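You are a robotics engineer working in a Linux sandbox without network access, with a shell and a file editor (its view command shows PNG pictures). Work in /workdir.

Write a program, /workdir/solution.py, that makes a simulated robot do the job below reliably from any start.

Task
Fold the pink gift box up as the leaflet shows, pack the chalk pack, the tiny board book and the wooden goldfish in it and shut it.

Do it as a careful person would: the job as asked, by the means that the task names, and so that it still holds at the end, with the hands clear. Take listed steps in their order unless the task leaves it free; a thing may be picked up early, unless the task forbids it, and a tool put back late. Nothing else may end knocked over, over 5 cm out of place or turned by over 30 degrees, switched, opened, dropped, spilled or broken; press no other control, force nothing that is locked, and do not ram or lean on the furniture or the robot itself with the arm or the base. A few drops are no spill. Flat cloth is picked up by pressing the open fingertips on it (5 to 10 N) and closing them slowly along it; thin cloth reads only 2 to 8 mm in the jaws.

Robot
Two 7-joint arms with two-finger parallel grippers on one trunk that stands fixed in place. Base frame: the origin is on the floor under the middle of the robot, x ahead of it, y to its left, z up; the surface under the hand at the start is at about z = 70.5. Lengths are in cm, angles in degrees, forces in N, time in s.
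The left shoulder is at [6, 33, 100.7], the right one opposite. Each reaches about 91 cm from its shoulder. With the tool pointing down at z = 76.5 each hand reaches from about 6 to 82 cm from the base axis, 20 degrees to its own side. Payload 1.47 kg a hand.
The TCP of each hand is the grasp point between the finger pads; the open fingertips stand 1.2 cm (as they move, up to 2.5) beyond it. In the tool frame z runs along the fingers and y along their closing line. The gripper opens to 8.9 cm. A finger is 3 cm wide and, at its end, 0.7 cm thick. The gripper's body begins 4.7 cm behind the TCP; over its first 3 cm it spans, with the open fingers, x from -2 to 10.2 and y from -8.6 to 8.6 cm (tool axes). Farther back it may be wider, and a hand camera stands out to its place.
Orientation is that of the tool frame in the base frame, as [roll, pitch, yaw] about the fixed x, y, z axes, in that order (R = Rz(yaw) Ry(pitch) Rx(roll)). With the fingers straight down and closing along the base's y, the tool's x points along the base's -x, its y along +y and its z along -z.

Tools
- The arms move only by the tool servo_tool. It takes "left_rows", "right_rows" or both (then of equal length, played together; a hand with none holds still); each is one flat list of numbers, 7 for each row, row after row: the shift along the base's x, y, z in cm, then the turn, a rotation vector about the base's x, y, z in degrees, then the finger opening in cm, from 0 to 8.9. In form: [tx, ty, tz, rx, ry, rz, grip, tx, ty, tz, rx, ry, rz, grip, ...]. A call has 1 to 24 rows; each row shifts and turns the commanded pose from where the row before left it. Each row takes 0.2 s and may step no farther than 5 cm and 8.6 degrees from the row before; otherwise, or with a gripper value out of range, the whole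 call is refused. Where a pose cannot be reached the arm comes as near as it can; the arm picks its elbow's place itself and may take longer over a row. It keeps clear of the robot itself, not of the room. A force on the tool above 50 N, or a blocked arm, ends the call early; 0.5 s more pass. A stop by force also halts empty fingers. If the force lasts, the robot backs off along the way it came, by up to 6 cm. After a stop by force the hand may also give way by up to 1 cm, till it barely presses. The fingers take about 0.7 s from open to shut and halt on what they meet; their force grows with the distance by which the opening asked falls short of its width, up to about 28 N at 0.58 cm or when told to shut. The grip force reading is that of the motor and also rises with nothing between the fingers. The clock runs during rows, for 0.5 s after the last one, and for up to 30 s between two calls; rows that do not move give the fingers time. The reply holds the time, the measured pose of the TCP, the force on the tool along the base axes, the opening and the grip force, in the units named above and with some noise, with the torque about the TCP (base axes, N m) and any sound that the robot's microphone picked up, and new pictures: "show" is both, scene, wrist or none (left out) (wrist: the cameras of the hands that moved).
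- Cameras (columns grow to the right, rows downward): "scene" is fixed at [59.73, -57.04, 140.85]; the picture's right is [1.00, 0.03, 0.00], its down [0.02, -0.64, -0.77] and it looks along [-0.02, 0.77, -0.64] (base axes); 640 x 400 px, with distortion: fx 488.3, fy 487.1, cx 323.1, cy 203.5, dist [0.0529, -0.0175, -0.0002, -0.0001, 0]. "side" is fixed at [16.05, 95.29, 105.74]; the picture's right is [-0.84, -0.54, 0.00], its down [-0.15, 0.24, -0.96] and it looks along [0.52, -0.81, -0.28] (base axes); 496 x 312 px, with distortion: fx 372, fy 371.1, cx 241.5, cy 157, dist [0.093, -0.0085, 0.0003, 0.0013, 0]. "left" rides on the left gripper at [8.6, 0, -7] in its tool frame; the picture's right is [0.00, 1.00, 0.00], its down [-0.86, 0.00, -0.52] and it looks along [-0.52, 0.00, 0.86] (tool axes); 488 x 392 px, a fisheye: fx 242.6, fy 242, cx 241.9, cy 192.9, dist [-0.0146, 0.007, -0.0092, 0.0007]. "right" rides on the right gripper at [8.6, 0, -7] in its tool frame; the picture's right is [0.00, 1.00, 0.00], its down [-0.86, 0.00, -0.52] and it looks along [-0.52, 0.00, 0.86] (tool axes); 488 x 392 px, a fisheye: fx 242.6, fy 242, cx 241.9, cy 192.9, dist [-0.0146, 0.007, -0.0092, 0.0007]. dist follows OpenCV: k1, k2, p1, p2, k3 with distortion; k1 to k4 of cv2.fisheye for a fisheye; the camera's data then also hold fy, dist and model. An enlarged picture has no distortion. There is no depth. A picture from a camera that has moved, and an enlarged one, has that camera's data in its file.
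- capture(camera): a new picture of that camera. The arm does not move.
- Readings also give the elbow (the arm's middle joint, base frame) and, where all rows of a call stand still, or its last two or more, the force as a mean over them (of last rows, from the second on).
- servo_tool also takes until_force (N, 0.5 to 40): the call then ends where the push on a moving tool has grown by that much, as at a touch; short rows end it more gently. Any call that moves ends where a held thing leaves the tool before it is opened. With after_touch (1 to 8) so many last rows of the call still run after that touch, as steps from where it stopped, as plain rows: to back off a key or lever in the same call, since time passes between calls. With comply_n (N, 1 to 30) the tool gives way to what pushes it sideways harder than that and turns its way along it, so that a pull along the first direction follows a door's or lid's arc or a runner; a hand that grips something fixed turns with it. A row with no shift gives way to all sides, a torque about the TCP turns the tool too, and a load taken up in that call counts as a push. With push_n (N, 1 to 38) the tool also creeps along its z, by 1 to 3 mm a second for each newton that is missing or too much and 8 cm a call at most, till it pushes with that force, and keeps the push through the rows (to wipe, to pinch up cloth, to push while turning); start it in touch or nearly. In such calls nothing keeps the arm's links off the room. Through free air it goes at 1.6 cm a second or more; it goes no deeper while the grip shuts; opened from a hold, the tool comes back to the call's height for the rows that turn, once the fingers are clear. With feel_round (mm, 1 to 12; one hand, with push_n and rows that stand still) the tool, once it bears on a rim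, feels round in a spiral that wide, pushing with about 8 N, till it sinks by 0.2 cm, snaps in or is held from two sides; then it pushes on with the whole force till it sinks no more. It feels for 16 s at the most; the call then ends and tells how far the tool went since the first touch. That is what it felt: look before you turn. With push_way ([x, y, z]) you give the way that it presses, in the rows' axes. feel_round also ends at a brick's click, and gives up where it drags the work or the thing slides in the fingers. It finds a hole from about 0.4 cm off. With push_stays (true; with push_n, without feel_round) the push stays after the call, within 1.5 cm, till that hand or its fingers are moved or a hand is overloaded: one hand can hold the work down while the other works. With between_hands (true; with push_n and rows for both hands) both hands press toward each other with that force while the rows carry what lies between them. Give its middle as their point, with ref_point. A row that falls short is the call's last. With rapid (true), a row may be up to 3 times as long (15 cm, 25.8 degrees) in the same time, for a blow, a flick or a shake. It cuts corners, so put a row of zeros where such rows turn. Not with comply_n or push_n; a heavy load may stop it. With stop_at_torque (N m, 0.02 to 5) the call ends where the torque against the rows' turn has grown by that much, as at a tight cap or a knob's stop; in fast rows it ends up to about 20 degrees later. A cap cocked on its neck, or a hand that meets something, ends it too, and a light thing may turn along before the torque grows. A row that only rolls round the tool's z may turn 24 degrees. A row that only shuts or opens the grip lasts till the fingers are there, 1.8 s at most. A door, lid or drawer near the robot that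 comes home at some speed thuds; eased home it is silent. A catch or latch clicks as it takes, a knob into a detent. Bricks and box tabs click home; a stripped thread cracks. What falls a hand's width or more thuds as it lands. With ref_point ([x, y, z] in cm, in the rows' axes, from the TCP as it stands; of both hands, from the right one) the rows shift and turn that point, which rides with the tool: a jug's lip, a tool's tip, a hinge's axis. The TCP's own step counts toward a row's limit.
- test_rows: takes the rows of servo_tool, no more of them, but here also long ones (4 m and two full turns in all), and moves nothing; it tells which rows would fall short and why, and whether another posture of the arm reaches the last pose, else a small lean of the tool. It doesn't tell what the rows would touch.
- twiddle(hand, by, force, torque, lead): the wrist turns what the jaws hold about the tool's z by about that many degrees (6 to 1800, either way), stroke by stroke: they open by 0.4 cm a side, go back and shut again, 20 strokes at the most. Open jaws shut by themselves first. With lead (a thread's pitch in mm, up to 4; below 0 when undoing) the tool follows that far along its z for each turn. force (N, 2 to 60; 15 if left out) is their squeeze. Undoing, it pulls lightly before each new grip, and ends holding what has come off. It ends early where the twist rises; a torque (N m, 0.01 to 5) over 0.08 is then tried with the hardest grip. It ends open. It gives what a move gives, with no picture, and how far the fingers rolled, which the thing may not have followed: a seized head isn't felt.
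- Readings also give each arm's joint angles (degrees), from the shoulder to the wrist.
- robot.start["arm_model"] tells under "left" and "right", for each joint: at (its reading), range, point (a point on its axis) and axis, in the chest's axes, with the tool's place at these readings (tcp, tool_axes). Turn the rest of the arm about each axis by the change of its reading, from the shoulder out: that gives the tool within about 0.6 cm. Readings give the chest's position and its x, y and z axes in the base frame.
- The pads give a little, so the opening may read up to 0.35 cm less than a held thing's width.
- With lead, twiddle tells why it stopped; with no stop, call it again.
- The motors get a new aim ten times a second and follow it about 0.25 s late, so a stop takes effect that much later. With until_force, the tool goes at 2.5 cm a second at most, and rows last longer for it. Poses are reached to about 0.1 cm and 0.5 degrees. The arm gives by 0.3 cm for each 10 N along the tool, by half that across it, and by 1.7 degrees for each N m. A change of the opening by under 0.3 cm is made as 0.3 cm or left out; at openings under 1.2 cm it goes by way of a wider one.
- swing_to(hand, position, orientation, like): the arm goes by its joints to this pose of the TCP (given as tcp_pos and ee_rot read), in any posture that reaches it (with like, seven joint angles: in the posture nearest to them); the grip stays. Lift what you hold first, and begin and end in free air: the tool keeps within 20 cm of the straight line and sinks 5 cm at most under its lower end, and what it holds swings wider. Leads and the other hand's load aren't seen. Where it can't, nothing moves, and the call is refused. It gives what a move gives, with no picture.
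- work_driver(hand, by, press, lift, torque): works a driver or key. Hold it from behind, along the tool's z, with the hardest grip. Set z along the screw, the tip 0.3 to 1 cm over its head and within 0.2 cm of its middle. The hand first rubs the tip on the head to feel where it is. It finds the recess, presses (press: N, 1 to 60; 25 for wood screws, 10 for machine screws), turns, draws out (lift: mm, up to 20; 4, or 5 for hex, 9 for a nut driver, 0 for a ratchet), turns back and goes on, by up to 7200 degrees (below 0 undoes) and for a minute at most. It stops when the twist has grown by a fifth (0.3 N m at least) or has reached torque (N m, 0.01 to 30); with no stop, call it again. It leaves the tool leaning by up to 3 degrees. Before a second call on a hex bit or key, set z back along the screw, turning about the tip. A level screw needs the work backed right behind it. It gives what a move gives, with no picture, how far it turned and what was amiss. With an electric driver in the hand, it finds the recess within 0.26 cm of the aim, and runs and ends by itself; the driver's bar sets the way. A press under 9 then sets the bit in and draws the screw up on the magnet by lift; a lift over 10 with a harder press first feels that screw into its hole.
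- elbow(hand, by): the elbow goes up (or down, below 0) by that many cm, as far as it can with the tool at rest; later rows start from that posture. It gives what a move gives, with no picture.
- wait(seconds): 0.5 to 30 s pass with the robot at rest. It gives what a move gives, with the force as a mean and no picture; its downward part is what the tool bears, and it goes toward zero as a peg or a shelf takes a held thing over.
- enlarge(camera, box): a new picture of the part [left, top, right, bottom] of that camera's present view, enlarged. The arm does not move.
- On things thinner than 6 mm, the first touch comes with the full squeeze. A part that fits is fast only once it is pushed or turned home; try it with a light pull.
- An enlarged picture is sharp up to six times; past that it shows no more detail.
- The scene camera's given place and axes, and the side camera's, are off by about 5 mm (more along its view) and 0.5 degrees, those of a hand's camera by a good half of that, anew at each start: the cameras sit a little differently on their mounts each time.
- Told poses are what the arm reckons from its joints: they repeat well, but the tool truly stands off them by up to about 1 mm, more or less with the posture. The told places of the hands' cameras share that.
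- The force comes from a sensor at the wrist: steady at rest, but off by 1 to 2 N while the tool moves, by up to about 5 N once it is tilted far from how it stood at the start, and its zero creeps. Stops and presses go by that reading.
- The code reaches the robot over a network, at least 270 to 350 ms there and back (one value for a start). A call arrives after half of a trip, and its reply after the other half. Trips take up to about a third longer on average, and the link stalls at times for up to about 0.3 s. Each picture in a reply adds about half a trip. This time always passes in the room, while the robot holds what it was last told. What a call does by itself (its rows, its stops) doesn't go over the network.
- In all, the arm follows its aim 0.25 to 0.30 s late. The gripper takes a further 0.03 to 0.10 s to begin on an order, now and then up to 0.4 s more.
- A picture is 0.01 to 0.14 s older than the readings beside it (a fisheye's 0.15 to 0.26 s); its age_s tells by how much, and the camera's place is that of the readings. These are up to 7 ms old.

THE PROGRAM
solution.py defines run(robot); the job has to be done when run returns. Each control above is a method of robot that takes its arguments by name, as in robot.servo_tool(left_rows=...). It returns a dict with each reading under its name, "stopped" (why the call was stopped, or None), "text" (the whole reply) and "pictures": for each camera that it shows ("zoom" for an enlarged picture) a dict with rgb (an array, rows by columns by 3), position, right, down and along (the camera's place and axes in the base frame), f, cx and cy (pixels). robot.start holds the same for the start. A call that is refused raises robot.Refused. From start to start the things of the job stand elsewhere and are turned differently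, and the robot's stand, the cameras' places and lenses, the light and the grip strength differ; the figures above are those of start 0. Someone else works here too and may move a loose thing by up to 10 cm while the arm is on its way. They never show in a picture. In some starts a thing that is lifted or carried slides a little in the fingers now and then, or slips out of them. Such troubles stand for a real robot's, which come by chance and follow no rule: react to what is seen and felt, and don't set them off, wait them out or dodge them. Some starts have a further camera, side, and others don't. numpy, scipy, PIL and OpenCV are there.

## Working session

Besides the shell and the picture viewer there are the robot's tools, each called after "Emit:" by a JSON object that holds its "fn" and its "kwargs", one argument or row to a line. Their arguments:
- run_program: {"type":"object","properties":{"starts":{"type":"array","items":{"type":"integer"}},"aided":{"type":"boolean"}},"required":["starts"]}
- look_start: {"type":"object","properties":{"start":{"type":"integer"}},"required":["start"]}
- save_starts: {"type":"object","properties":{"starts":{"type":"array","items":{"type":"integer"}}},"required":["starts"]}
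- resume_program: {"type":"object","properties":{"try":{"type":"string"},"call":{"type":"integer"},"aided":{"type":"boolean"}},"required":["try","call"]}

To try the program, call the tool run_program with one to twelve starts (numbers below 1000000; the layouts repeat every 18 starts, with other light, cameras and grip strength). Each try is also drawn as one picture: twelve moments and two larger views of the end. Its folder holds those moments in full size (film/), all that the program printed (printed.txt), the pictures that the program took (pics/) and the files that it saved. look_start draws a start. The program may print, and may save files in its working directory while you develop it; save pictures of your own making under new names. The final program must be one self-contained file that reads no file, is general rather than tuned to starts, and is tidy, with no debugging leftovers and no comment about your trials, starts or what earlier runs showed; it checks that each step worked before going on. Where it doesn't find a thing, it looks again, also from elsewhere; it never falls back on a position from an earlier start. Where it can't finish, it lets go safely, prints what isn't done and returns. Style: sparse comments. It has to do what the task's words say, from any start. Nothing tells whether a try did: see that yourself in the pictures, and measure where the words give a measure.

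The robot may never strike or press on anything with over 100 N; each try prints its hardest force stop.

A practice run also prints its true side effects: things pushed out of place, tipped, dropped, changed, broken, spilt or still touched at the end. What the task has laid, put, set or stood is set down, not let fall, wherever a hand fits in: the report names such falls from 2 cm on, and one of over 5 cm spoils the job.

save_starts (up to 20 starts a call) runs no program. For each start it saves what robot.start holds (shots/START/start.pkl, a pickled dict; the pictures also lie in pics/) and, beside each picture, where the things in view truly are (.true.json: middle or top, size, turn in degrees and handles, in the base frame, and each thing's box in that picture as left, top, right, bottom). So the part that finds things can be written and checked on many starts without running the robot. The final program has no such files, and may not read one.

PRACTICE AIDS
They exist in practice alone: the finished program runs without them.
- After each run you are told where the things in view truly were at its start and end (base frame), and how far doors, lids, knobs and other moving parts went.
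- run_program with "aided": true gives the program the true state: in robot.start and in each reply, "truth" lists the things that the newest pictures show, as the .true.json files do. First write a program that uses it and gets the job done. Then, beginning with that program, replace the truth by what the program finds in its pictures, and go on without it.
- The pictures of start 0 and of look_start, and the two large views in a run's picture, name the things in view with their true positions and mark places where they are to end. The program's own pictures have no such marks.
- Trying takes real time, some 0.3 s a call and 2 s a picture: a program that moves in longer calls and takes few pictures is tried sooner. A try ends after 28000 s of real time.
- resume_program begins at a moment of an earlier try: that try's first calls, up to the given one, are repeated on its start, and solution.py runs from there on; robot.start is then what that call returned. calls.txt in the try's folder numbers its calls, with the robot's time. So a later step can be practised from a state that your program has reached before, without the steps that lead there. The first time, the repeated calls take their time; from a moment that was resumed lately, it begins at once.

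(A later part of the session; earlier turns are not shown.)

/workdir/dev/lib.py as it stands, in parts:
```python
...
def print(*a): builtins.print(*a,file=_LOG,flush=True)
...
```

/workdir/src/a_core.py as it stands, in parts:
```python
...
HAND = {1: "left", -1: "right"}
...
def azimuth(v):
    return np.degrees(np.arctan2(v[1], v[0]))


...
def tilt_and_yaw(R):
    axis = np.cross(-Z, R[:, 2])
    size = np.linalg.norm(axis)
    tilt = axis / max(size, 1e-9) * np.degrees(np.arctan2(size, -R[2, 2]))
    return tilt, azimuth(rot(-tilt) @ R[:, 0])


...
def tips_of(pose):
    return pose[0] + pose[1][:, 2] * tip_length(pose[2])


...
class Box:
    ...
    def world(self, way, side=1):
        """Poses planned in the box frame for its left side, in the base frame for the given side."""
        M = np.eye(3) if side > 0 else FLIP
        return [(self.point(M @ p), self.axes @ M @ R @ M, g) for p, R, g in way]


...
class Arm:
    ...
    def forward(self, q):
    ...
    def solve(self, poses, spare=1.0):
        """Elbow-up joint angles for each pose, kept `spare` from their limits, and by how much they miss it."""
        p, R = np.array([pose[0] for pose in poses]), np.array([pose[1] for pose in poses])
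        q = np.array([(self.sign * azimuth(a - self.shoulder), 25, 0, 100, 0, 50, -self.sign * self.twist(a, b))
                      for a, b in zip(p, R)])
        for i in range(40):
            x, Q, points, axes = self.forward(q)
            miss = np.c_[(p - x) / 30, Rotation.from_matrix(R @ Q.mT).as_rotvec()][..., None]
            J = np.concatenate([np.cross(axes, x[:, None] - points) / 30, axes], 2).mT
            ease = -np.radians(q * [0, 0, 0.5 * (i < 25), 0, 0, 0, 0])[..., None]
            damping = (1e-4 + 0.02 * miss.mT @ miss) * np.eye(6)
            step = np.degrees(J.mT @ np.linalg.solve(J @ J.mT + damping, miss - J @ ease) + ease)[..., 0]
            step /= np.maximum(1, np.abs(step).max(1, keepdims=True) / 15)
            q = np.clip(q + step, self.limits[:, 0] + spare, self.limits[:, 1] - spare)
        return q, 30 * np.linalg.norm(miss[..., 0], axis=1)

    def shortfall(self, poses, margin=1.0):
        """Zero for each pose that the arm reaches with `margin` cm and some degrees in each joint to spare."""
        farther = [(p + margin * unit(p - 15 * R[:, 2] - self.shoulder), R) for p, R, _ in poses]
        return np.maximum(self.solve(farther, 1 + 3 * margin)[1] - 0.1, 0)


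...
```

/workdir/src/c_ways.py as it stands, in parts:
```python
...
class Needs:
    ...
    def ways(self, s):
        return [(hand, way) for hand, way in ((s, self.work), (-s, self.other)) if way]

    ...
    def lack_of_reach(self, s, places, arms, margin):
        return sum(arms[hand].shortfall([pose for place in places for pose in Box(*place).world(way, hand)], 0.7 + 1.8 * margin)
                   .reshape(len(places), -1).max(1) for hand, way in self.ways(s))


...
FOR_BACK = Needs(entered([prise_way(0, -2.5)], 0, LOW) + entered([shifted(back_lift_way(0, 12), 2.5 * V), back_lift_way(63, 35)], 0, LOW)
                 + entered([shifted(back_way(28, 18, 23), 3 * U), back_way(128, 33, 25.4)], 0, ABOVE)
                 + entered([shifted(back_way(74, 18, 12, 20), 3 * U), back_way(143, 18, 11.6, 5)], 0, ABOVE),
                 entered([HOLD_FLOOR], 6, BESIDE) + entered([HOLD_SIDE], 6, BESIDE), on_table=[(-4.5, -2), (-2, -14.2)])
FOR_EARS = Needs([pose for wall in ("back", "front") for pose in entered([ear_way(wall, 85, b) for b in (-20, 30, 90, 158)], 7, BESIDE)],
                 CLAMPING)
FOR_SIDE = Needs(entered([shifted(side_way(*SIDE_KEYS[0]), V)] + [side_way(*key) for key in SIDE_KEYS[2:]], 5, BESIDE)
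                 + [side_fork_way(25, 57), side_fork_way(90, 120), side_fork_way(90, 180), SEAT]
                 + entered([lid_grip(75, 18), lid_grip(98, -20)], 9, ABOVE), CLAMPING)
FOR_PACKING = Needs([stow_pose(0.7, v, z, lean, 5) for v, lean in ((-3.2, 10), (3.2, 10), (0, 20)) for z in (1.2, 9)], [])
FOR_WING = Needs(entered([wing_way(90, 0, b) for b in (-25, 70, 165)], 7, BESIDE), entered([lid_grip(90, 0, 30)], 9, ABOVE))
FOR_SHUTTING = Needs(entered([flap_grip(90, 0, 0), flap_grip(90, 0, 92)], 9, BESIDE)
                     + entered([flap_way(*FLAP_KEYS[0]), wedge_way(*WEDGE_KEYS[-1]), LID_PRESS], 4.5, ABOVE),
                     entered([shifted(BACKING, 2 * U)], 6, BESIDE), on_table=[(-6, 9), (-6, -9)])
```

```bash
cd /workdir && cat src/e_main.py src/z_dev.py; cat build.sh lg; cat dry.py
```

```text
    def spot_toy(self, toy, view):
        clear = self.room.from_things > 0.5
        place = find_toy(toy, view, TRAY, clear)
        if place is not None:
            self.toys[toy] = place
        return place

    def seek_toy(self, toy):
        """Looks where the toy was last, then over the tray and on the way to the box."""
        tray = self.room.tray[:2]
        for spot in (self.toys.get(toy, tray)[:2], tray, self.box.point(-18 * V)[:2], tray + (10, 0), tray - (0, 12), self.box.place[:2]):
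            for around in (100, 125, 210, 70):
                pose = Box(*spot, 0).world([look_pose(around)], -1)
                if not self.bot.arms[-1].shortfall(pose).any():
                    self.bot.glide(-1, pose[0])
                    if self.spot_toy(toy, self.view(-1)) is not None:
                        return
                    break
        raise Failed("the %s isn't to be seen" % toy)

    def grasp_for(self, toy):
        """The best pose across the toy's width, and its lean; it leans toward its camera side only."""
        (length, width, height), (x, y, yaw, *_), arm = TOYS[toy], self.toys[toy], self.bot.arms[-1]
        floor = TRAY if self.room.from_tray[cells(vec(x, y))] < 0 else TABLE
        body = np.array([(10.4, 0, -8), (0, 8.6, -6), (0, -8.6, -6), (0, 0, -20)])
        options = []
        for lean in (10, 20, 30):
            depth = 1.28 - 1.6 * sind(lean) - 0.3 * (length == width)
            for side in yaw + np.arange(0, 360, 90 if length == width else 180):
                pose = tips_at(vec(x, y, floor + height - depth), tool(side, lean, side), width)
                points = pose[0] + body @ pose[1].T
                near_box = np.maximum(0, ((8, 15, 24) - np.abs(self.box.local(points))).min(1)).max()
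                fingers = pose[0] + np.outer((1, -1), pose[1][:, 1]) * (width / 2 + 1.2)
                crowded = sum(np.maximum(0, 1.6 + other[4] / 2 - np.linalg.norm(fingers[:, :2] - other[:2], axis=1)).max()
                              for name, other in self.toys.items() if name != toy)
                short = arm.shortfall([pose, shifted(pose, 6 * Z)] + self.box.world([stow_pose(0.9, 0, 1.2, lean, width)])).max()
                options.append((short + near_box + crowded + lean / 100 + abs(arm.twist(*pose[:2]) - 60) / 2000, lean, depth, pose))
        return min(options, key=lambda option: option[0])[1:]

    def take(self, toy):
        bot, width = self.bot, TOYS[toy][1]
        self.seek_toy(toy)
        for _ in range(4):
            lean, depth, pose = self.grasp_for(toy)
            wide, before = opened(pose, width + 2.4), self.toys[toy]
            if np.linalg.norm((bot.aim[-1][0] - pose[0])[:2]) > 3 or np.linalg.norm(rotvec(bot.aim[-1][1] @ pose[1].T)) > 25:
                bot.move(-1, [shifted(bot.aim[-1], max(0, TABLE + HIGH - tips_of(bot.aim[-1])[2]) * Z)])
                bot.glide(-1, shifted(wide, 22 * Z))
                bot.straighten(-1)
            bot.move(-1, [shifted(wide, 5 * Z)])
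            if self.spot_toy(toy, self.view(-1)) is None:
                bot.move(-1, [shifted(wide, HIGH * Z)])
                self.seek_toy(toy)
            elif np.linalg.norm(self.toys[toy][:2] - before[:2]) < 0.5:
                break
        else:
            raise Failed("the %s doesn't lie still" % toy)
        if bot.move(-1, [shifted(wide, 2 * Z), wide], step=0.5, until_force=5):
            raise Failed("the fingers meet something beside the %s" % toy)
        bot.grip(-1, width - 0.6, step=0.5)
        if abs(bot.pose(-1)[2] - width + 0.1) > 0.42:
            raise Failed("the %s isn't square between the fingers" % toy)
        return lean, depth

    def stow(self, toy, lean, depth):
        """Carries the toy low and round to the box's right side, then over its wall and down."""
        bot, (length, width, height), (v, clear) = self.bot, TOYS[toy], SLOTS[toy]
        grip, taken = bot.aim[-1][2], bot.aim[-1]

        def at(u, v, z):
            return self.box.world([stow_pose(u, v, z, lean, width)])[0][:2] + (grip,)

        bot.move(-1, [shifted(taken, 1.5 * Z), shifted(taken, 3.2 * Z)], step=0.6, carrying=True)
        outside = at(-1, -27, 4.4)
        bot.move(-1, [shifted(bot.aim[-1], tips_of(outside) - tips_of(bot.aim[-1]))], step=2.0, carrying=True)
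        bot.glide(-1, outside, carrying=True)
        self.look(1)
        self.park(1)
        low = CARD + height - depth + clear
        bot.move(-1, [at(-1, -19, 4.4), at(-1, -16, 8.2), at(-1, v, 8.2), at(0.7, v, 7.6)], step=1.5, carrying=True)
        for u in (0.7, -0.1):
            bot.move(-1, [at(u, v, 7.6), at(u, v, low + 0.8)], step=0.5, until_force=4, carrying=True) or \
                bot.move(-1, [at(u, v, low - 0.3 * (not clear))], step=0.15, until_force=3, carrying=True)
            if tips_of(bot.pose(-1))[2] - TABLE < 4.6:
                break
        else:
            raise Failed("the %s doesn't go down into the box" % toy)
        bot.grip(-1, width + 0.6)
        bot.move(-1, [shifted(bot.aim[-1], 2 * Z)], step=0.7)
        self.lift_out()

    def lift_out(self):
        self.go(-1, [shifted(self.planned(-1), (9.5 - tips_of(self.planned(-1))[2]) * Z)], step=1.5)
        self.go(-1, [shifted(self.planned(-1), vec(-2, v, z)) for v, z in ((0, 0), (20, 5), (24, HIGH - 8))])
        self.bot.settle(-1)

    def spread(self, v):
        """Opens the fingers between the two toys in the box, to make room for the third."""
        def at(grip, height=1.2):
            return stow_pose(0.7, -v, height, 10, grip)

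        self.enter(-1, shifted(at(0.0, 10), vec(-2, 22, 0)), 0, BESIDE)
        self.go(-1, [shifted(at(0.0, 9.5), -2 * U), at(0.0, 9)])
        if not self.go(-1, [at(0.0, 2.6), at(0.0)], step=0.4, until_force=3):
            self.bot.grip(-1, 4.6, step=0.33)
            self.bot.grip(-1, 4.0)
        self.lift_out()

    def look_inside(self):
        self.park(-1)
        for around in (90, 120, 60):
            pose = look_pose(around, 36, 7, 5)
            if self.reaches(1, [pose]):
                self.glide(1, pose)
                view, floor = self.view(1), footprint([rectangle(10.8, 16.2)], self.box.place, 0.5)
                found = {toy: find_toy(toy, view, TABLE + CARD, floor) for toy in TOYS}
                self.packed = {toy: place for toy, place in found.items() if place is not None}
                self.glide(1, look_pose(around))
                return

    def pack(self, toy):
        self.bring(FOR_PACKING, -1)
        self.let_go()
        if SLOTS[toy][1] and len(self.packed) == 2:
            (left, a), (right, b) = sorted(((self.box.local(vec(*p[:2], 0))[1], TOYS[t][1]) for t, p in self.packed.items()), reverse=True)
            if 1.5 < left - a / 2 - right - b / 2 < 5.6:
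                self.spread((left - a / 2 + right + b / 2) / 2)
        self.stow(toy, *self.take(toy))

    def work(self, what, done, step, check=None):
        """Repeats a step, told how often it has been tried, until a look shows that it is done."""
        for attempt in range(6):
            if done():
                return
            if attempt == 5:
                raise Failed("couldn't " + what)
            try:
                step(attempt)
            except Failed as why:
                print("%s: %s" % (what, why))
                self.retreat()
            self.look()
            if check:
                check()

    def fold_side(self, s):
        a, side = self.box.angles, HAND[s]
        self.work("square the lid", lambda: a["back"] > 80.5 and a["back"] + a["lid"] < 94,
                  lambda n: self.square_lid(s, 4 * n))
        self.work("raise the %s wall" % side, lambda: self.angle(s, "outer") > 35 and self.angle(s, "top", "inner") > 38,
                  lambda n: self.raise_side(s))
        self.work("roll the %s wall over" % side, lambda: self.angle(s, "outer") > 82 and self.angle(s, "top", "inner") > 160,
                  lambda n: self.roll_side(s))
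        self.work("seat the %s wall" % side, lambda: s in self.seated, lambda n: self.seat_side(s, 19 + 4 * n))

    def do(self):
        self.survey()
        self.bring(FOR_FRONT, -1, 1)
        self.calibrate()
        a = self.box.angles
        self.work("fold the front wall", lambda: a["front"] > 72, lambda n: self.fold_front())
        self.work("lift the lid", lambda: a["lid"] > 8 or a["back"] > 18, lambda n: self.prise_lid(8.5 + 1.5 * n))
        self.work("lift the back wall", lambda: a["back"] > 18, lambda n: self.lift_back())
        self.work("fold the back wall", lambda: a["back"] > 79, lambda n: self.push_back())
        for s in (-1, 1):
            for wall in ("back", "front"):
                self.work("fold the %s %s ear" % (HAND[s], wall), lambda: self.angle(s, wall + " ear") > 76,
                          lambda n: self.fold_ear(s, wall, 158 + 3 * n))
        for s in (1, -1):
            self.fold_side(s)
        for toy in TOYS:
            self.work("pack the " + toy, lambda: toy in self.packed, lambda n: self.pack(toy), self.look_inside)
        for s in (-1, 1):
            self.work("fold the %s wing" % HAND[s], lambda: self.angle(s, "wing") > 86, lambda n: self.fold_wing(s, 160 + 4 * n))
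        self.work("bend the flap", lambda: a["flap"] > 36, lambda n: self.bend_flap(92 + 8 * n))
        self.work("tuck the flap in", lambda: a["lid"] > 72, lambda n: self.tuck())
        self.work("shut the lid", lambda: a["lid"] > 87, lambda n: self.press_lid())
        self.let_go()


def run(robot):
    job = Job(robot)
    try:
        job.do()
    except Failed as why:
        print("Not done:", why)
        job.retreat()


import builtins, pickle, sys, time, traceback
_LOG = open("log.txt", "w")
np.set_printoptions(precision=2, suppress=True, linewidth=200)
def note(*a): builtins.print(*a, file=_LOG, flush=True)
print = note
NAMES = {"front wall": "front", "back wall": "back", "tuck flap": "flap"}
def _name(t):
    n = t["name"][14:]
    return NAMES.get(n, n).replace(" outer wall", " outer").replace(" inner wall", " inner").replace(" wall top", " top").replace("lid wing", "wing")
def true_angles(T): return {_name(t): t["now"] for t in T.values() if "now" in t and "gift" in t["name"]}
def short(A): return " ".join("%s=%.0f" % ("".join(w[0] for w in k.split()) if " " in k else k, v) for k, v in sorted(A.items()) if abs(v) > 2.5)
def true_place(T):
    b = T.get("pink gift box")
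    if b is None: return None
    yaw = wrap(b["yaw"] + 90); c = np.array(b["centre"][:2]); num = 0; den = 25.
    for n, p in (("front wall", (-5.4, 0)), ("back wall", (5.4, 0)), ("left outer wall", (0, 8.83)), ("right outer wall", (0, -8.83))):
        t = T.get("pink gift box " + n)
        if t: w = np.dot(p, p); num += w * wrap(azimuth(np.array(t["pivot"][:2]) - c) - azimuth(p) - yaw); den += w
    return vec(*c, yaw + num / den)
CALLS, TRUTH, WATCH, LOOKS, MODE = [0], {}, set(), [0], {"truth": True}
_call = Robot.call
def _caller():
    f = sys._getframe(2); names = []
    while f:
        if f.f_code.co_name in Job.__dict__ and not f.f_code.co_name.startswith("_") and f.f_code.co_name not in ("do", "work", "fold_side"): names.append("%s:%d" % (f.f_code.co_name, f.f_lineno))
        f = f.f_back
    return names[-1] if names else "-"
def _logged(self, control, **a):
    r = _call(self, control, **a); CALLS[0] += 1
    if control in ("capture", "enlarge"):
        TRUTH.update({t["name"]: t for t in r.get("truth", [])})
        for p in r["pictures"].values(): p["n"] = CALLS[0]
        return r
    ex = [l for l in r["text"].split("\n") if l.strip() and not l.startswith(("left_", "right_", "t:", "chest", "left joints", "right joints", "stopped", "picture", "Picture", "stops so far"))]
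    who = _caller()
    if ex: note("   !", CALLS[0], who, [e[:130] for e in ex])
    if r.get("stopped") and ("until_force" not in a or "limit" in r["stopped"]) and "left the tool" not in r["stopped"]: note("   stopped", CALLS[0], who, r["stopped"][:110])
    if who.split(":")[0] in WATCH and control == "servo_tool" and JOB:
        s = 1 if "left_rows" in a else -1; M = JOB[0].box.axes.T; n = CALLS[0]
        c = _call(self, "capture", camera="scene"); CALLS[0] += 1; T = {t["name"]: t for t in c.get("truth", [])}; tp = true_place(T)
        note("   ", n, who, HAND[s][0], "tips", JOB[0].box.local(tips_of(self.pose(s))), "F", (M @ self.force(s)).round(1), "w %.2f" % self.pose(s)[2], "|", short({k: v for k, v in true_angles(T).items() if abs(v - BASE.get(k, 0)) > 1.5}), "| d", None if tp is None else (tp - JOB[0].box.place).round(1))
    return r
Robot.call = _logged
JOB, BASE = [], {}
_view = Bench.view
def _update_true(self, views):
    LOOKS[0] += 1
    T = dict(TRUTH); TRUTH.clear(); tp, A = true_place(T), true_angles(T)
    prior = (self.box.place.copy(), dict(self.box.angles), set(self.box.unsure))
    pickle.dump(dict(pictures=[{k: v for k, v in w.picture.items() if k != "rgb"} for w in views], truth=T, prior=prior, holder=self.holder, who=_caller()), open("look%03d.pkl" % LOOKS[0], "wb"))
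    if MODE["truth"]:
        if tp is not None: self.box.place = tp
        self.box.angles.update(A); self.box.unsure.clear(); err = ""
    else:
        _update(self, views)
        err = "" if tp is None else "| err %s %s" % ((self.box.place - tp).round(2), short({k: self.box.angles[k] - v for k, v in A.items()}))
    shown = A if A else self.box.angles
    note(" look", LOOKS[0], "n", CALLS[0], self.box.place.round(1), "d", (self.box.place - prior[0]).round(1), short({k: v + 1e-9 for k, v in shown.items() if abs(v - BASE.get(k, 0)) > 2.5 or k in prior[2]}), err)
    BASE.update(shown)
    pickle.dump({k: v for k, v in self.__dict__.items() if k not in ("bot", "room")} | {"box": self.box.__dict__, "aim": self.bot.aim, "held": [k for k, v in globals().items() if v is self.held_at and k.isupper()]}, open("state%04d.pkl" % CALLS[0], "wb"))
_update = getattr(Bench, "update", None); Bench.update = _update_true
if not hasattr(Bench, "calibrate"):
    def _calibrate(self):
        self.update([v for s in HAND for c in ((125, 110, 95), (60, 75), (160, 150, 20)) for v in self.views_from(s, c) + (self.park(s) or [])])
    Bench.calibrate = _calibrate
_work = Job.work
def _logged_work(self, what, done, step, check=None):
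    def logged(n):
        note("#", what, n, "n", CALLS[0], "t", self.bot.reading["t"]); step(n)
    if what in STOP: raise SystemExit
    _work(self, what, done, logged, check)
Job.work = _logged_work; STOP = set()
_plan = Bench.plan
def _logged_plan(self, needs, sides):
    t = time.time(); s, goal = _plan(self, needs, sides)
    if goal is not None or time.time() - t > 1:
        g = self.box.place if goal is None else goal
        note("  plan", [k for k, v in globals().items() if v is needs][0], s, goal, "lack", needs.lack_of_room(s, g[None], self.room, 0).round(1), needs.lack_of_reach(s, g[None], self.bot.arms, 0).round(1), "%.1fs" % (time.time() - t))
    return s, goal
Bench.plan = _logged_plan
_survey = Bench.survey
def _logged_survey(self):
    _survey(self); JOB.append(self); T = dict(TRUTH)
    note("survey", self.box.place, "edge", self.room.edge, "tray", self.room.tray, [(*t["centre"][:2], t["yaw"] % 180) for t in T.values() if "tray" in t["name"]])
    pickle.dump((self.room.__dict__, {k: self.bot.api.start[k] for k in ("arm_model", "chest position")}), open("room.pkl", "wb"))
Bench.survey = _logged_survey
_run = run
def run(robot):
    try: _run(robot)
    except SystemExit: note("exit")
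    except Exception: note(traceback.format_exc())
    note("END n", CALLS[0])
#!/bin/bash
# dev build: ./build.sh dev/xN.py
cd /workdir; cat src/[a-y]_*.py src/z_dev.py $1 > solution.py; python3 -m pyflakes solution.py 2>/dev/null | grep -v redefinition; python3 -c "import ast;ast.parse(open('solution.py').read())"
#!/bin/bash
cd /workdir; for d in $(ls -d runs/* | tail -${1:-1}); do echo "== $d"; cat $d/log.txt; done
# dry run without physics: python3 dry.py [layouts]
import sys,pickle,json,os,glob
os.makedirs('/tmp/dry',exist_ok=True)
code=''.join(open(f).read() for f in sorted(glob.glob('/workdir/src/*.py')))
chk=open('/workdir/chk.py').read().split('\n',2)[2]
def one(n):
    G={}; os.chdir('/tmp/dry'); exec(compile(code,'sol','exec'),G); exec(chk,G); np=G['np']; globals().update({k:G[k] for k in 'vec rot Rotation HAND tips_of TABLE Box TOYS PANELS'.split()})
    st=pickle.load(open(f'/workdir/shots/{n}/start.pkl','rb')); T={}
    for c in ('scene','left','right'):
        for t in json.load(open(f'/workdir/shots/{n}/pics/000_{c}.true.json'))['things']: T[t['name']]=t
    JOB=G['JOB']; worst={}
    class Fake:
        Refused=KeyError; start=st
        def __init__(s):
            s.p={h:(vec(*st[h+'_tcp_pos']),Rotation.from_euler('xyz',st[h+'_ee_rot'],degrees=True).as_matrix(),8.9) for h in HAND.values()}; s.t=0; s.arms={h:G['Arm'](st,h) for h in HAND.values()}
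        def reply(s,stopped=None,text=''):
            r={'t':round(s.t),'stopped':stopped,'text':text}
            for h,(p,R,g) in s.p.items():
                f=sys._getframe(); names=[]
                while f: names.append(f.f_code.co_name); f=f.f_back
                if g==0 and ('pinch' in names or JOB and JOB[0].holder and HAND[JOB[0].holder]==h and JOB[0].held_at[2]==0 and JOB[0].held_at is G['CLAMP'] or JOB and JOB[0].held_at is not None and JOB[0].held_at[2]==.28): g=.28
                if 'take' in names and 'grip' in names: g+=.5
                r.update({h+'_tcp_pos':p,h+'_ee_rot':Rotation.from_matrix(R).as_euler('xyz',degrees=True),h+'_grip_width':g,h+'_wrist_force':[0,0,3],h+'_joint angles':s.arms[h].solve([(p,R)])[0][0] if 'straighten' in names or 'enter' in names or 'take' in names else np.zeros(7)})
            return r
        def servo_tool(s,left_rows=None,right_rows=None,until_force=None,**k):
            h='left' if left_rows else 'right'; rows=np.reshape(left_rows or right_rows,(-1,7)); assert len(rows)<=24
            assert np.linalg.norm(rows[:,:3],axis=1).max()<=5 and np.linalg.norm(rows[:,3:6],axis=1).max()<=8.6 and 0<=rows[:,6].min() and rows[:,6].max()<=8.9,rows
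            f=sys._getframe(); names=[]
            while f: names.append(f.f_code.co_name); f=f.f_back
            P=[]; stop=None
            if until_force and 'touch_down' in names and np.linalg.norm(rows[0,:3])<.16 and len(rows)>8: rows=rows[:int(len(rows)*.48)]; stop='touch'
            for r in rows:
                p,R,g=s.p[h]; s.p[h]=(p+r[:3],rot(r[3:6])@R,r[6]); P.append(s.p[h])
            s.t+=.2*len(rows)+.9
            m=s.arms[h].solve(P)[1]; who=G['_caller']()
            if m.max()>.3: worst[who+' REACH '+h]=min(worst.get(who+' REACH '+h,9),-m.max())
            if JOB and CHECK and {'enter','leave','park','views_from','seek_toy','take','look_inside','lift_out','stow'}&set(names[:6]):
                j=JOB[0]; B=j.box; loc=lambda q:(B.local(q[0]),B.axes.T@q[1],q[2]); o=np.concatenate(list(G['hand_pts'](loc(s.p['left' if h=='right' else 'right'])).values()))[::3]; tree=G['cKDTree'](o)
                ang=dict(B.angles); ang.update(G['BASE'] if 'enter' in names else {})
                for q in P[::-2]:
                    pts=np.concatenate(list(G['hand_pts'](loc(q)).values()))[::3]; near=pts[(abs(pts[:,0]-8)<22)&(abs(pts[:,1])<24)&(pts[:,2]<25)]
                    D={'hands':tree.query(pts)[0].min()-2,'room':j.room.clearance(B.point(pts)).min()}
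                    if len(near) and q is not P[0]: D.update({k:G['dist'](near,k,ang) for k in PANELS})
                    for k,d in D.items():
                        key=who+' '+[x for x in names if x in('enter','leave','park','views_from','seek_toy','take','look_inside','lift_out','stow')][0]+' '+h[0]+' '+k
                        if d<.7 and k!="room" and not("stow" in key): worst[key]=min(worst.get(key,9),d)
            return s.reply(stop)
        def swing_to(s,hand,position,orientation,like): s.p[hand]=(vec(*position),Rotation.from_euler('xyz',orientation,degrees=True).as_matrix(),s.p[hand][2]); return s.reply()
        def wait(s,seconds): s.t+=seconds; return s.reply()
        def capture(s,camera): return {'pictures':{camera:dict(st['pictures'][camera])}}
    J=G['Job']; stowed=set()
    def spot(self,toy,view): self.toys[toy]=vec(*T[toy]['centre'][:2],T[toy]['yaw'],*TOYS[toy][:2]); return self.toys[toy]
    J.spot_toy=spot; so=J.stow
    def stow(self,toy,*a): so(self,toy,*a); stowed.add(toy)
    J.stow=stow
    G['find_toy']=lambda toy,*a: vec(*JOB[0].box.point(vec(.7,G['SLOTS'][toy][0],0))[:2],0,*TOYS[toy][:2]) if toy in stowed else None
    ss=J.seat_side
    def seat(self,s,f): ss(self,s,f); self.seated.add(s)
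    J.seat_side=seat
    def cal(self): self.update([])
    if G['_update']: J.calibrate=cal; J.inspect=lambda *a:None
    G['run'](Fake()); G['_LOG'].close()
    L=open('/tmp/dry/log.txt').read().split('\n')
    print('==',n); print('\n'.join(l for l in L if VERB or not l.startswith((' look','#'))).strip())
    print('; '.join('%s %.1f'%kv for kv in worst.items()))
CHECK='-c' in sys.argv; VERB='-v' in sys.argv
for n in [int(a) for a in sys.argv[1:] if a[0]!='-']: one(n)
```

```bash
cd /workdir && cat r4.py chk.py; python3 - <<'E'
import pickle
st=pickle.load(open('shots/2/start.pkl','rb'))
print(st['arm_model']['left']['range'], st['arm_model']['right']['range'])
E
```

```text
import pickle,sys
exec(''.join(open('src/'+f).read() for f in ('a_core.py','b_sight.py','c_ways.py')))
np.set_printoptions(precision=0,suppress=True,linewidth=200)
st=pickle.load(open('shots/2/start.pkl','rb')); A={s:Arm(st,n) for s,n in HAND.items()}
def show(needs,s,place):
    for h,way in needs.ways(s):
        W=Box(*place).world(way,h); q,m=A[h].solve(W,3)
        for w,a,b in zip(way,q,m):
            if b>.1: print(HAND[h],tips_of(w),a,'%.1f'%b)
if __name__=='__main__':
  for pl in ((42,22,18),(42,22,0)):
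    print(pl); show(FOR_FRONT,-1,pl); print(); show(FOR_BACK,1,pl)
import sys,glob
exec(open('src/a_core.py').read()); exec(open('src/c_ways.py').read())
def blk(x0,x1,y0,y1,z0,z1,d=.35):
    g=np.array(np.meshgrid(span(x0,x1,d),span(y0,y1,d),span(z0,z1,d))).reshape(3,-1).T
    m=(g==[x0,y0,z0]).any(1)|(g==[x1,y1,z1]).any(1); return g[m]
def quad(a,b,c,d,n=10):
    s,t=np.meshgrid(np.linspace(0,1,n),np.linspace(0,1,n)); s=s.reshape(-1,1);t=t.reshape(-1,1)
    return (1-s)*(1-t)*np.array(a)+s*(1-t)*np.array(b)+s*t*np.array(c)+(1-s)*t*np.array(d)
def hand(g):
    t=tip_length(g); h=g/2; P={}
    pl=blk(-1.6,1.6,h,h+.65,t-4.1,t,.3); pl=pl[~((abs(pl[:,0])>1.45)&(pl[:,2]>t-.15))]
    f=np.r_[pl,blk(-.8,.8,h+.65,h+1.33,t-4.1,t-.9)]
    P['f+']=f; P['f-']=f*[1,-1,1]
    yk=h+5.1-1.0*(g/8.9)**1.5; zk=-4.4-2.6*(g/8.9)**1.7
    L=np.r_[tuple(np.r_[quad((x,h+.1,t-4.1),(x,h+1.5,t-4.2),(x*.6,yk,zk),(x,.8,-4.7)),quad((x*.6,yk,zk),(x*.6,yk,zk-1),(x*.6,4.8,-9.5),(x*.6,4.8,-4.7),7)] for x in(-1.4,1.4))]
    P['link']=np.r_[L,L*[1,-1,1]]
    B=blk(-1,1,-1,1,0,1,.08); P['body']=np.c_[B[:,0]*(2.2+1.5*np.minimum(1,B[:,2]*1.3)),B[:,1]*(5-B[:,2]),-4.7-10.3*B[:,2]]
    P['blackbox']=blk(-5.7,-3.3,-1.7,1.7,-12,-8,.5)
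    P['cam']=np.r_[tuple(quad((9,y,-6.3),(10.4,y,-8.7),(8.4,y,-10),(7,y,-7.7),6) for y in np.linspace(-2,2,7))+(quad((3.3,-.7,-12.3),(3.3,.7,-12.3),(7.7,.7,-9),(7.7,-.7,-9),8),)]
    a,z=np.meshgrid(np.arange(0,360,12),np.arange(-29,-15,1.)); P['wrist']=np.c_[4.5*cosd(a.ravel()),4.5*sind(a.ravel()),z.ravel()]
    return P
def hand_pts(pose): return {k:pose[0]+v@pose[1].T for k,v in hand(pose[2]).items()}
def dist(pts,name,ang):
    R,t=panel_frame(name,ang); q=(pts-t)@R; O=np.array(PANELS[name][3],float); A=O;Bq=np.roll(O,-1,0); e=Bq-A
    d=q[:,None,:2]-A; s=np.clip((d*e).sum(2)/(e*e).sum(1),0,1); dd=np.linalg.norm(d-s[...,None]*e,axis=2).min(1)
    cr=((A[:,1]>q[:,None,1])!=(Bq[:,1]>q[:,None,1]))&(q[:,None,0]<e[:,0]*(q[:,None,1]-A[:,1])/(e[:,1]+1e-12)+A[:,0])
    dd[cr.sum(1)%2==1]=0
    return np.hypot(dd,np.maximum(abs(q[:,2])-CARD/2,0)).min()
def mirror(p): return (FLIP@p[0],FLIP@p[1]@FLIP,p[2])
from scipy.spatial import cKDTree
def check(tag,steps,other=None,work=(),lim=1.0,edge=-6.5,owork=('floor',)):
    out={}
    def put(k,d,i):
        if k not in out or d<out[k][0]: out[k]=(d,i)
    O=hand_pts(other) if other is not None else {}
    T=cKDTree(np.concatenate(list(O.values()))) if O else None
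    for i,pose,ang in steps:
        H=hand_pts(pose)
        for k,p in H.items():
            for n in PANELS:
                if not(k[0]=='f' and n in work): put(k+'/'+n,dist(p,n,ang),i)
            on=p[:,0]>edge
            if on.any(): put(k+'/table',p[on,2].min(),i)
            if T: put('HANDS',T.query(p)[0].min()-2,i)
        for k,p in O.items():
            for n in PANELS:
                if not(k[0]=='f' and n in owork): put('other '+k+'/'+n,dist(p,n,ang),i)
    print(tag,'| hands %.1f@%s'%(out['HANDS'][0]+2,out['HANDS'][1]) if O else '','|','; '.join('%s %.1f@%s'%(k,d,i) for k,(d,i) in sorted(out.items(),key=lambda kv:kv[1][0]) if d<lim and k!='HANDS'))
[[-175.0, 175.0], [-116.0, 118.0], [-175.0, 175.0], [-3.0, 181.0], [-175.0, 175.0], [-95.0, 178.0], [-175.0, 175.0]] [[-175.0, 175.0], [-116.0, 118.0], [-175.0, 175.0], [-3.0, 181.0], [-175.0, 175.0], [-95.0, 178.0], [-175.0, 175.0]]
```

View /workdir/start0/pics/000_scene.png

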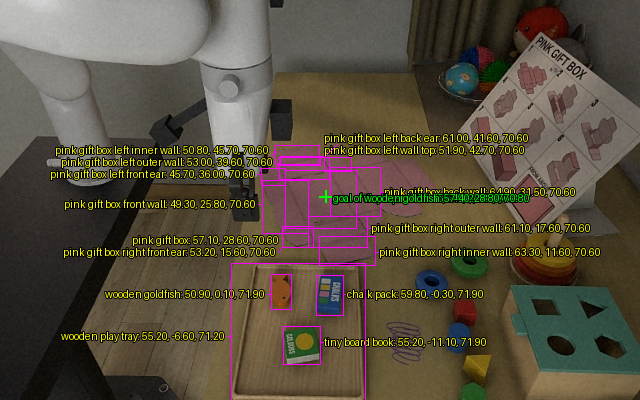

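```bash
cd /workdir && python3 r4.py; ls runs/056*/; cat runs/056*/printed.txt | head -20
```

```text
(42, 22, 18)
right [-11.   4.  12.] [ 83.  16. -18. 126. -45.  25. 172.] 3.1

right [-1. 19. 12.] [ -17.   30.   49.  120.   30.   36. -172.] 12.7
right [-1.  5.  5.] [  -1.   50.   50.  112.    7.   18. -172.] 0.2
right [ 0. 19. 12.] [  17.   24.   13.  115.   50.   47. -172.] 2.8
right [ 0. 18.  5.] [   6.   35.   27.  114.   45.   35. -172.] 3.5
right [ 0. 14.  1.] [   6.   45.   32.  111.   41.   26. -172.] 2.5
(42, 22, 0)
right [-11.   4.  12.] [111.  30. -42. 114. -16.  36. 172.] 3.1
right [-11.   4.   1.] [112.  47. -42. 114.  -1.  23. 172.] 0.2

right [-1. 19. 12.] [  28.    8.   10.  137.   74.   30. -172.] 18.3
right [ 0. 19. 12.] [  33.    9.    3.  135.   74.   32. -172.] 3.2
right [ 0. 18.  5.] [  35.   21.    4.  130.   87.   29. -172.] 10.2
calls.txt
film
film.png
log.txt
pics
printed.txt
solution.py
```

```bash
cd /workdir && python3 - <<'E'
import re
s=open('src/a_core.py').read()
old=s[s.index("        for i in range(40):\n"):s.index("        return q, 30 *")]
new='''        low, high = self.limits.T + [[spare], [-spare]]
        free = np.ones((len(q), 1, 7))
        for i in range(24):
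            x, Q, points, axes = self.forward(q)
            miss = np.c_[(p - x) / 30, Rotation.from_matrix(R @ Q.mT).as_rotvec()][..., None]
            J = np.concatenate([np.cross(axes, x[:, None] - points) / 30, axes], 2).mT * free
            ease = -np.radians(q * [0, 0, 0.5 * (i < 12), 0, 0, 0, 0])[..., None]
            damping = (1e-4 + 0.02 * miss.mT @ miss) * np.eye(6)
            step = np.degrees(J.mT @ np.linalg.solve(J @ J.mT + damping, miss - J @ ease) + ease)[..., 0]
            step /= np.maximum(1, np.abs(step).max(1, keepdims=True) / 20)
            q = np.clip(q + step, low, high)
            free = ((low < q) & (q < high) | (i < 12))[:, None]
'''
s=s.replace(old,new); open('src/a_core.py','w').write(s)
E
cat > r5.py <<'E'
import sys,time
exec(open('r4.py').read().split("if __name__")[0])
def table(name,s,margin=0.4):
    N=globals()[name]; print(name,s)
    yaws=(-20,-10,0,10,20,30)
    for x in (42,48,53,57):
        row=[]
        for y in (14,24,34):
            pl=np.array([(x,y,a) for a in yaws],float); l=N.lack_of_reach(s,pl,A,margin)
            row.append(''.join('.' if v==0 else str(min(9,int(np.ceil(v)))) for v in l))
        print('  ',x,' '.join(row))
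if __name__=='__main__':
  t=time.time()
  import io,contextlib
  for name in sys.argv[1:] or 'FOR_FRONT FOR_BACK FOR_EARS FOR_SIDE FOR_PACKING FOR_WING FOR_SHUTTING'.split():
    o=[]
    for s in (1,-1):
        f=io.StringIO()
        with contextlib.redirect_stdout(f): table(name,s)
        o.append(f.getvalue().split('\n'))
    for a,b in zip(*o): print('%-32s%s'%(a,b)) if a else 0
  print(time.time()-t)
E
python3 r4.py; python3 r5.py
```

```text
(42, 22, 18)

(42, 22, 0)

FOR_FRONT 1                     FOR_FRONT -1
   42 41111. 44443. .35556         42 ...... ...... 5.....
   48 ...... ...... ....39         48 ...... ...... 63.234
   53 ...... .....3 ..1469         53 ...... ...... 973467
   57 .....4 ....36 .24679         57 ...... 1...24 956789
FOR_BACK 1                      FOR_BACK -1
   42 2..... ...... ......         42 689999 999999 999999
   48 65542. 33321. 322213         48 999999 999999 999999
   53 998765 677664 766699         53 999999 999999 999999
   57 999998 999989 999999         57 999999 999999 999999
FOR_EARS 1                      FOR_EARS -1
   42 ....59 2....4 63....         42 .....7 3...59 ...389
   48 61..29 74...2 975...         48 ....69 ...499 ..2799
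   53 96.... 984... 9985..         53 ...599 ..1899 ..6999
   57 995... 9973.. 999734         57 ..3899 ..5999 .48999
FOR_SIDE 1                      FOR_SIDE -1
   42 ...... ...... ......         42 .....1 .13567 789999
   48 ...... ...... ......         48 ...345 357899 999999
   53 ...... ...... ......         53 .35678 689999 999999
   57 ...... ...... 4...14         57 467899 899999 999999
FOR_PACKING 1                   FOR_PACKING -1
   42 ...... ...... ......         42 ...... ...... 877654
   48 ...... ...... ......         48 ...... 321... 999877
   53 ...... ...... ......         53 ...... 554322 999999
   57 ...... ...... ......         57 ...... 776554 999999
FOR_WING 1                      FOR_WING -1
   42 2..... 61.... 973.15         42 .....8 ....39 ....79
   48 83.... 972..3 998558         48 ....79 ...289 ...599
   53 981..3 996.47 999989         53 ...499 ...699 ..2999
   57 996.36 999669 999999         57 ...899 ..2999 ..6999
FOR_SHUTTING 1                  FOR_SHUTTING -1
   42 ...179 ...699 416999         42 61.... 84...3 999779
   48 ..2799 3.6999 999999         48 972... 996356 999999
   53 317999 779999 999999         53 996.26 999979 999999
   57 759999 999999 999999         57 999859 999999 999999
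4.0405895709991455
```

```bash
cd /workdir && cat > r6.py <<'E'
import sys
exec(open('r4.py').read().split("if __name__")[0])
def detail(name,s,places,margin=1.4):
    N=globals()[name]; print(name,s,places)
    for h,way in N.ways(s):
        L=np.array([A[h].shortfall(Box(*pl).world(way,h),margin) for pl in places]).T
        for w,l in zip(way,L):
            if l.any(): print('  ',HAND[h][0],'%-16s'%tips_of(w),'tilt %2.0f@%4.0f cam %4.0f'%(np.linalg.norm(tilt_and_yaw(w[1])[0]),azimuth(-w[1][:,2]),tilt_and_yaw(w[1])[1]),' '.join('%4.1f'%v if v else '   .' for v in l))
if __name__=='__main__':
    P=eval(sys.argv[3])
    detail(sys.argv[1],int(sys.argv[2]),P)
E
python3 r6.py FOR_BACK 1 "[(50,24,0),(50,24,20),(50,24,40),(55,30,0),(55,30,20),(55,30,40),(55,30,60),(46,33,0)]"
for n in EARS SIDE WING; do python3 r6.py FOR_$n -1 "[(46,24,0),(51,24,0),(51,24,-20),(56,30,0),(56,30,-20),(56,30,-40),(46,33,0),(46,33,-20)]";python3 r6.py FOR_$n 1 "[(46,24,0),(51,24,0),(51,24,20),(56,30,0),(56,30,20),(56,30,40),(46,33,0),(46,33,20)]"; done;  python3 r6.py FOR_SHUTTING -1 "[(46,20,0),(51,14,0),(51,24,10),(56,20,0),(56,20,10),(56,20,20),(46,22,10)]"
```

```text
FOR_BACK 1 [(50, 24, 0), (50, 24, 20), (50, 24, 40), (55, 30, 0), (55, 30, 20), (55, 30, 40), (55, 30, 60), (46, 33, 0)]
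   l [24. 11. 12.]    tilt  0@-180 cam  108    .    .    .  3.2    .    .    .    .
   l [24. 11.  0.]    tilt  0@-180 cam  108    .    .    .  2.7    .    .    .    .
   l [24. 11.  0.]    tilt  0@-180 cam  108    .    .    .  2.7    .    .    .    .
   l [23.  7. 12.]    tilt 34@  90 cam   -7    .    .    .  4.1    .    .    .    .
   l [23.  7.  2.]    tilt 34@  90 cam   -7    .    .    .  4.0    .    .    .    .
   l [23.  7.  2.]    tilt 34@  90 cam   -7    .    .    .  4.0    .    .    .    .
   l [26. -2. 26.]    tilt  0@-180 cam    0  4.0  2.7    .  7.2  6.5  4.3    .    .
   l [26. -2. 10.]    tilt  0@-180 cam    0  0.0    .    .  4.6  3.8  1.1    .    .
   l [26. -2. 10.]    tilt  0@-180 cam    0  0.0    .    .  4.6  3.8  1.1    .    .
   l [11. -2. 26.]    tilt 20@  -0 cam   -0    .    .    .  3.9  3.3  0.3    .    .
   r [-1. 19. 12.]    tilt 40@  90 cam  180    .    .  2.1    .    .  7.8 16.4    .
   r [-1.  5.  5.]    tilt 40@  90 cam  180    .    .    .    .    .  5.0 11.8    .
   r [-1.  2.  1.]    tilt 40@  90 cam  180    .    .    .    .  0.5  5.4 11.0    .
   r [ 0. 19. 12.]    tilt 40@  90 cam -150    .    .  3.2    .    .  8.6 17.5    .
   r [ 0. 18.  5.]    tilt 40@  90 cam -150    .    .  3.0    .    .  8.4 17.9    .
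   r [ 0. 14.  1.]    tilt 40@  90 cam -150    .    .  4.9    .    .  8.0 17.0    .
FOR_EARS -1 [(46, 24, 0), (51, 24, 0), (51, 24, -20), (56, 30, 0), (56, 30, -20), (56, 30, -40), (46, 33, 0), (46, 33, -20)]
   r [11. 19. 12.]    tilt 48@  62 cam   20    .    .    .  4.7    .    .    .    .
   r [11. 16.  6.]    tilt 48@  62 cam   20    .    .    .  5.8    .    .    .    .
   r [ 8. 11.  2.]    tilt 48@  62 cam   20    .    .    .  6.0    .    .    .    .
   l [-5. 19. 12.]    tilt 30@  90 cam   90    .    .    .    .    .  2.3    .    .
FOR_EARS 1 [(46, 24, 0), (51, 24, 0), (51, 24, 20), (56, 30, 0), (56, 30, 20), (56, 30, 40), (46, 33, 0), (46, 33, 20)]
   l [11. 19. 12.]    tilt 48@  62 cam   20    .  2.2    .  8.0    .    .  1.9    .
   l [11. 16.  6.]    tilt 48@  62 cam   20    .  0.1    .  6.9    .    .    .    .
   l [ 8. 11.  2.]    tilt 48@  62 cam   20    .    .    .  3.7    .    .    .    .
   r [-5. 19. 12.]    tilt 30@  90 cam   90    .    .    .    .    .  4.7    .    .
   r [-5.  9. 11.]    tilt 30@  90 cam   90    .    .    .    .    .  3.3    .    .
   r [-5.  4.  3.]    tilt 30@  90 cam   90    .    .    .    .    .  3.0    .    .
FOR_SIDE -1 [(46, 24, 0), (51, 24, 0), (51, 24, -20), (56, 30, 0), (56, 30, -20), (56, 30, -40), (46, 33, 0), (46, 33, -20)]
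   r [-1.  7.  4.]    tilt 25@ 162 cam    2    .    .    .    .    .  0.2    .    .
   r [-2.  9.  3.]    tilt 24@-180 cam    0    .    .    .    .    .  2.9    .    .
   r [-1.  8.  6.]    tilt  0@-180 cam   90    .    .    .  2.7  1.6  0.7    .    .
   r [ 6.  3. 26.]    tilt  3@-180 cam   90  3.1  5.6  4.2 11.0  9.7 10.1  8.3  7.0
   r [ 6.  3. 24.]    tilt  3@-180 cam   90  2.5  5.1  3.6 10.6  9.2  9.8  7.9  6.5
   r [ 6.  3. 15.]    tilt  3@-180 cam   90    .  3.6  1.8  9.5  8.0  8.7  6.6  5.1
   r [ 7.  3. 15.]    tilt 12@  -0 cam   90  5.0  7.6  4.5 13.1 10.2  8.3  9.8  6.7
   l [-5. 19. 12.]    tilt 30@  90 cam   90    .    .    .    .    .  2.3    .    .
FOR_SIDE 1 [(46, 24, 0), (51, 24, 0), (51, 24, 20), (56, 30, 0), (56, 30, 20), (56, 30, 40), (46, 33, 0), (46, 33, 20)]
   r [-5. 19. 12.]    tilt 30@  90 cam   90    .    .    .    .    .  4.7    .    .
   r [-5.  9. 11.]    tilt 30@  90 cam   90    .    .    .    .    .  3.3    .    .
   r [-5.  4.  3.]    tilt 30@  90 cam   90    .    .    .    .    .  3.0    .    .
FOR_WING -1 [(46, 24, 0), (51, 24, 0), (51, 24, -20), (56, 30, 0), (56, 30, -20), (56, 30, -40), (46, 33, 0), (46, 33, -20)]
   r [11. 19. 15.]    tilt 68@  70 cam -110    .    .    .  1.4    .    .    .    .
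   r [11. 17. 15.]    tilt 68@  70 cam -110    .    .    .  2.2    .    .    .    .
   r [ 8. 10. 12.]    tilt 68@  70 cam -110    .    .    .  2.6    .    .    .    .
   l [ 5.  8. 26.]    tilt 30@  90 cam   90    .    .    .    .    .  2.4    .    .
   l [ 5.  8. 23.]    tilt 30@  90 cam   90    .    .    .    .    .  1.0    .    .
FOR_WING 1 [(46, 24, 0), (51, 24, 0), (51, 24, 20), (56, 30, 0), (56, 30, 20), (56, 30, 40), (46, 33, 0), (46, 33, 20)]
   l [11. 19. 15.]    tilt 68@  70 cam -110    .  4.1    . 10.2    .    .  5.1    .
   l [11. 17. 15.]    tilt 68@  70 cam -110    .  2.7    .  9.2    .    .  3.6    .
   l [ 8. 10. 12.]    tilt 68@  70 cam -110    .    .    .  5.3    .    .    .    .
   r [ 5.  8. 26.]    tilt 30@  90 cam   90    .    .  1.7  1.6  7.6 12.9    .  3.0
   r [ 5.  8. 23.]    tilt 30@  90 cam   90    .    .    .  0.0  7.1 12.4    .  2.3
   r [ 5.  3. 15.]    tilt 30@  90 cam   90    .    .    .  2.3  7.2 11.5    .  2.8
FOR_SHUTTING -1 [(46, 20, 0), (51, 14, 0), (51, 24, 10), (56, 20, 0), (56, 20, 10), (56, 20, 20), (46, 22, 10)]
   r [ 5. 19. 21.]    tilt 82@  90 cam   90    .    .    .    .    .  1.4    .
   r [ 5. 13. 21.]    tilt 82@  90 cam   90    .    .    .    .    .  0.0    .
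   r [ 6.  2. 26.]    tilt 15@  90 cam   90    .    .  4.3  3.7  5.2  6.6    .
   r [ 6.  2. 25.]    tilt 15@  90 cam   90    .    .  4.0  3.4  5.0  6.4    .
   r [ 6.  1. 20.]    tilt 15@  90 cam   90    .    .  3.6  3.0  4.5  5.9    .
   l [12. 19. 12.]    tilt 60@  55 cam  -30  1.6  4.5  3.0  9.3  5.3    .    .
   l [12.  4.  7.]    tilt 60@  55 cam  -30    .  1.2    .  6.6  3.2    .    .
   l [9. 0. 4.]       tilt 60@  55 cam  -30    .    .    .  4.0    .    .    .
```

```bash
cd /workdir && cat tools_lay.py | head -40; ls v | head -50; ls shots
```

```text
import sys; sys.path.insert(0,'dev')
import pickle, numpy as np, cv2, json
exec(open('dev/lib.py').read().replace("_LOG=open('log.txt','w')","_LOG=sys.stdout"))
S=4; ims=[]
X,Y=np.meshgrid(np.arange(100,25,-1/S),np.arange(65,-45,-1/S),indexing='ij'); W=np.dstack([X,Y,0*X+70.5])
for s in range(18):
    d=pickle.load(open(f'shots/{s}/start.pkl','rb'))
    out=np.zeros(X.shape+(3,),np.uint8)
    for h in ('left','right'):
        c=d['pictures'][h]; p=project(c,W).astype('f'); im=cv2.remap(c['rgb'],p[...,0],p[...,1],cv2.INTER_LINEAR)
        mid=(d['left_tcp_pos'][1]+d['right_tcp_pos'][1])/2
        m=(Y>mid) if h=='left' else (Y<=mid); out[m]=im[m]
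    out=np.clip(out[:,:,::-1]*1.6,0,255).astype(np.uint8)
    for x in (35,40,45,50): cv2.line(out,(0,(100-x)*S),(30,(100-x)*S),(0,255,255),1)
    cv2.putText(out,str(s),(5,25),0,0.9,(0,255,255),2); ims.append(out)
ims+= [ims[0]*0]*2
cv2.imwrite('v/lay.jpg',np.vstack([np.hstack(ims[r*4:r*4+4]) for r in range(5)]))
a.png
blank.jpg
grip.jpg
lay.jpg
lay_a.jpg
lay_b.jpg
leaf.jpg
m.jpg
m.png
rect.jpg
sheet_left_0.jpg
sheet_left_1.jpg
sheet_right_0.jpg
sheet_right_1.jpg
sheet_scene_0.jpg
sheet_scene_1.jpg
0
1
10
11
12
13
14
15
16
17
2
3
4
5
6
7
8
9
```

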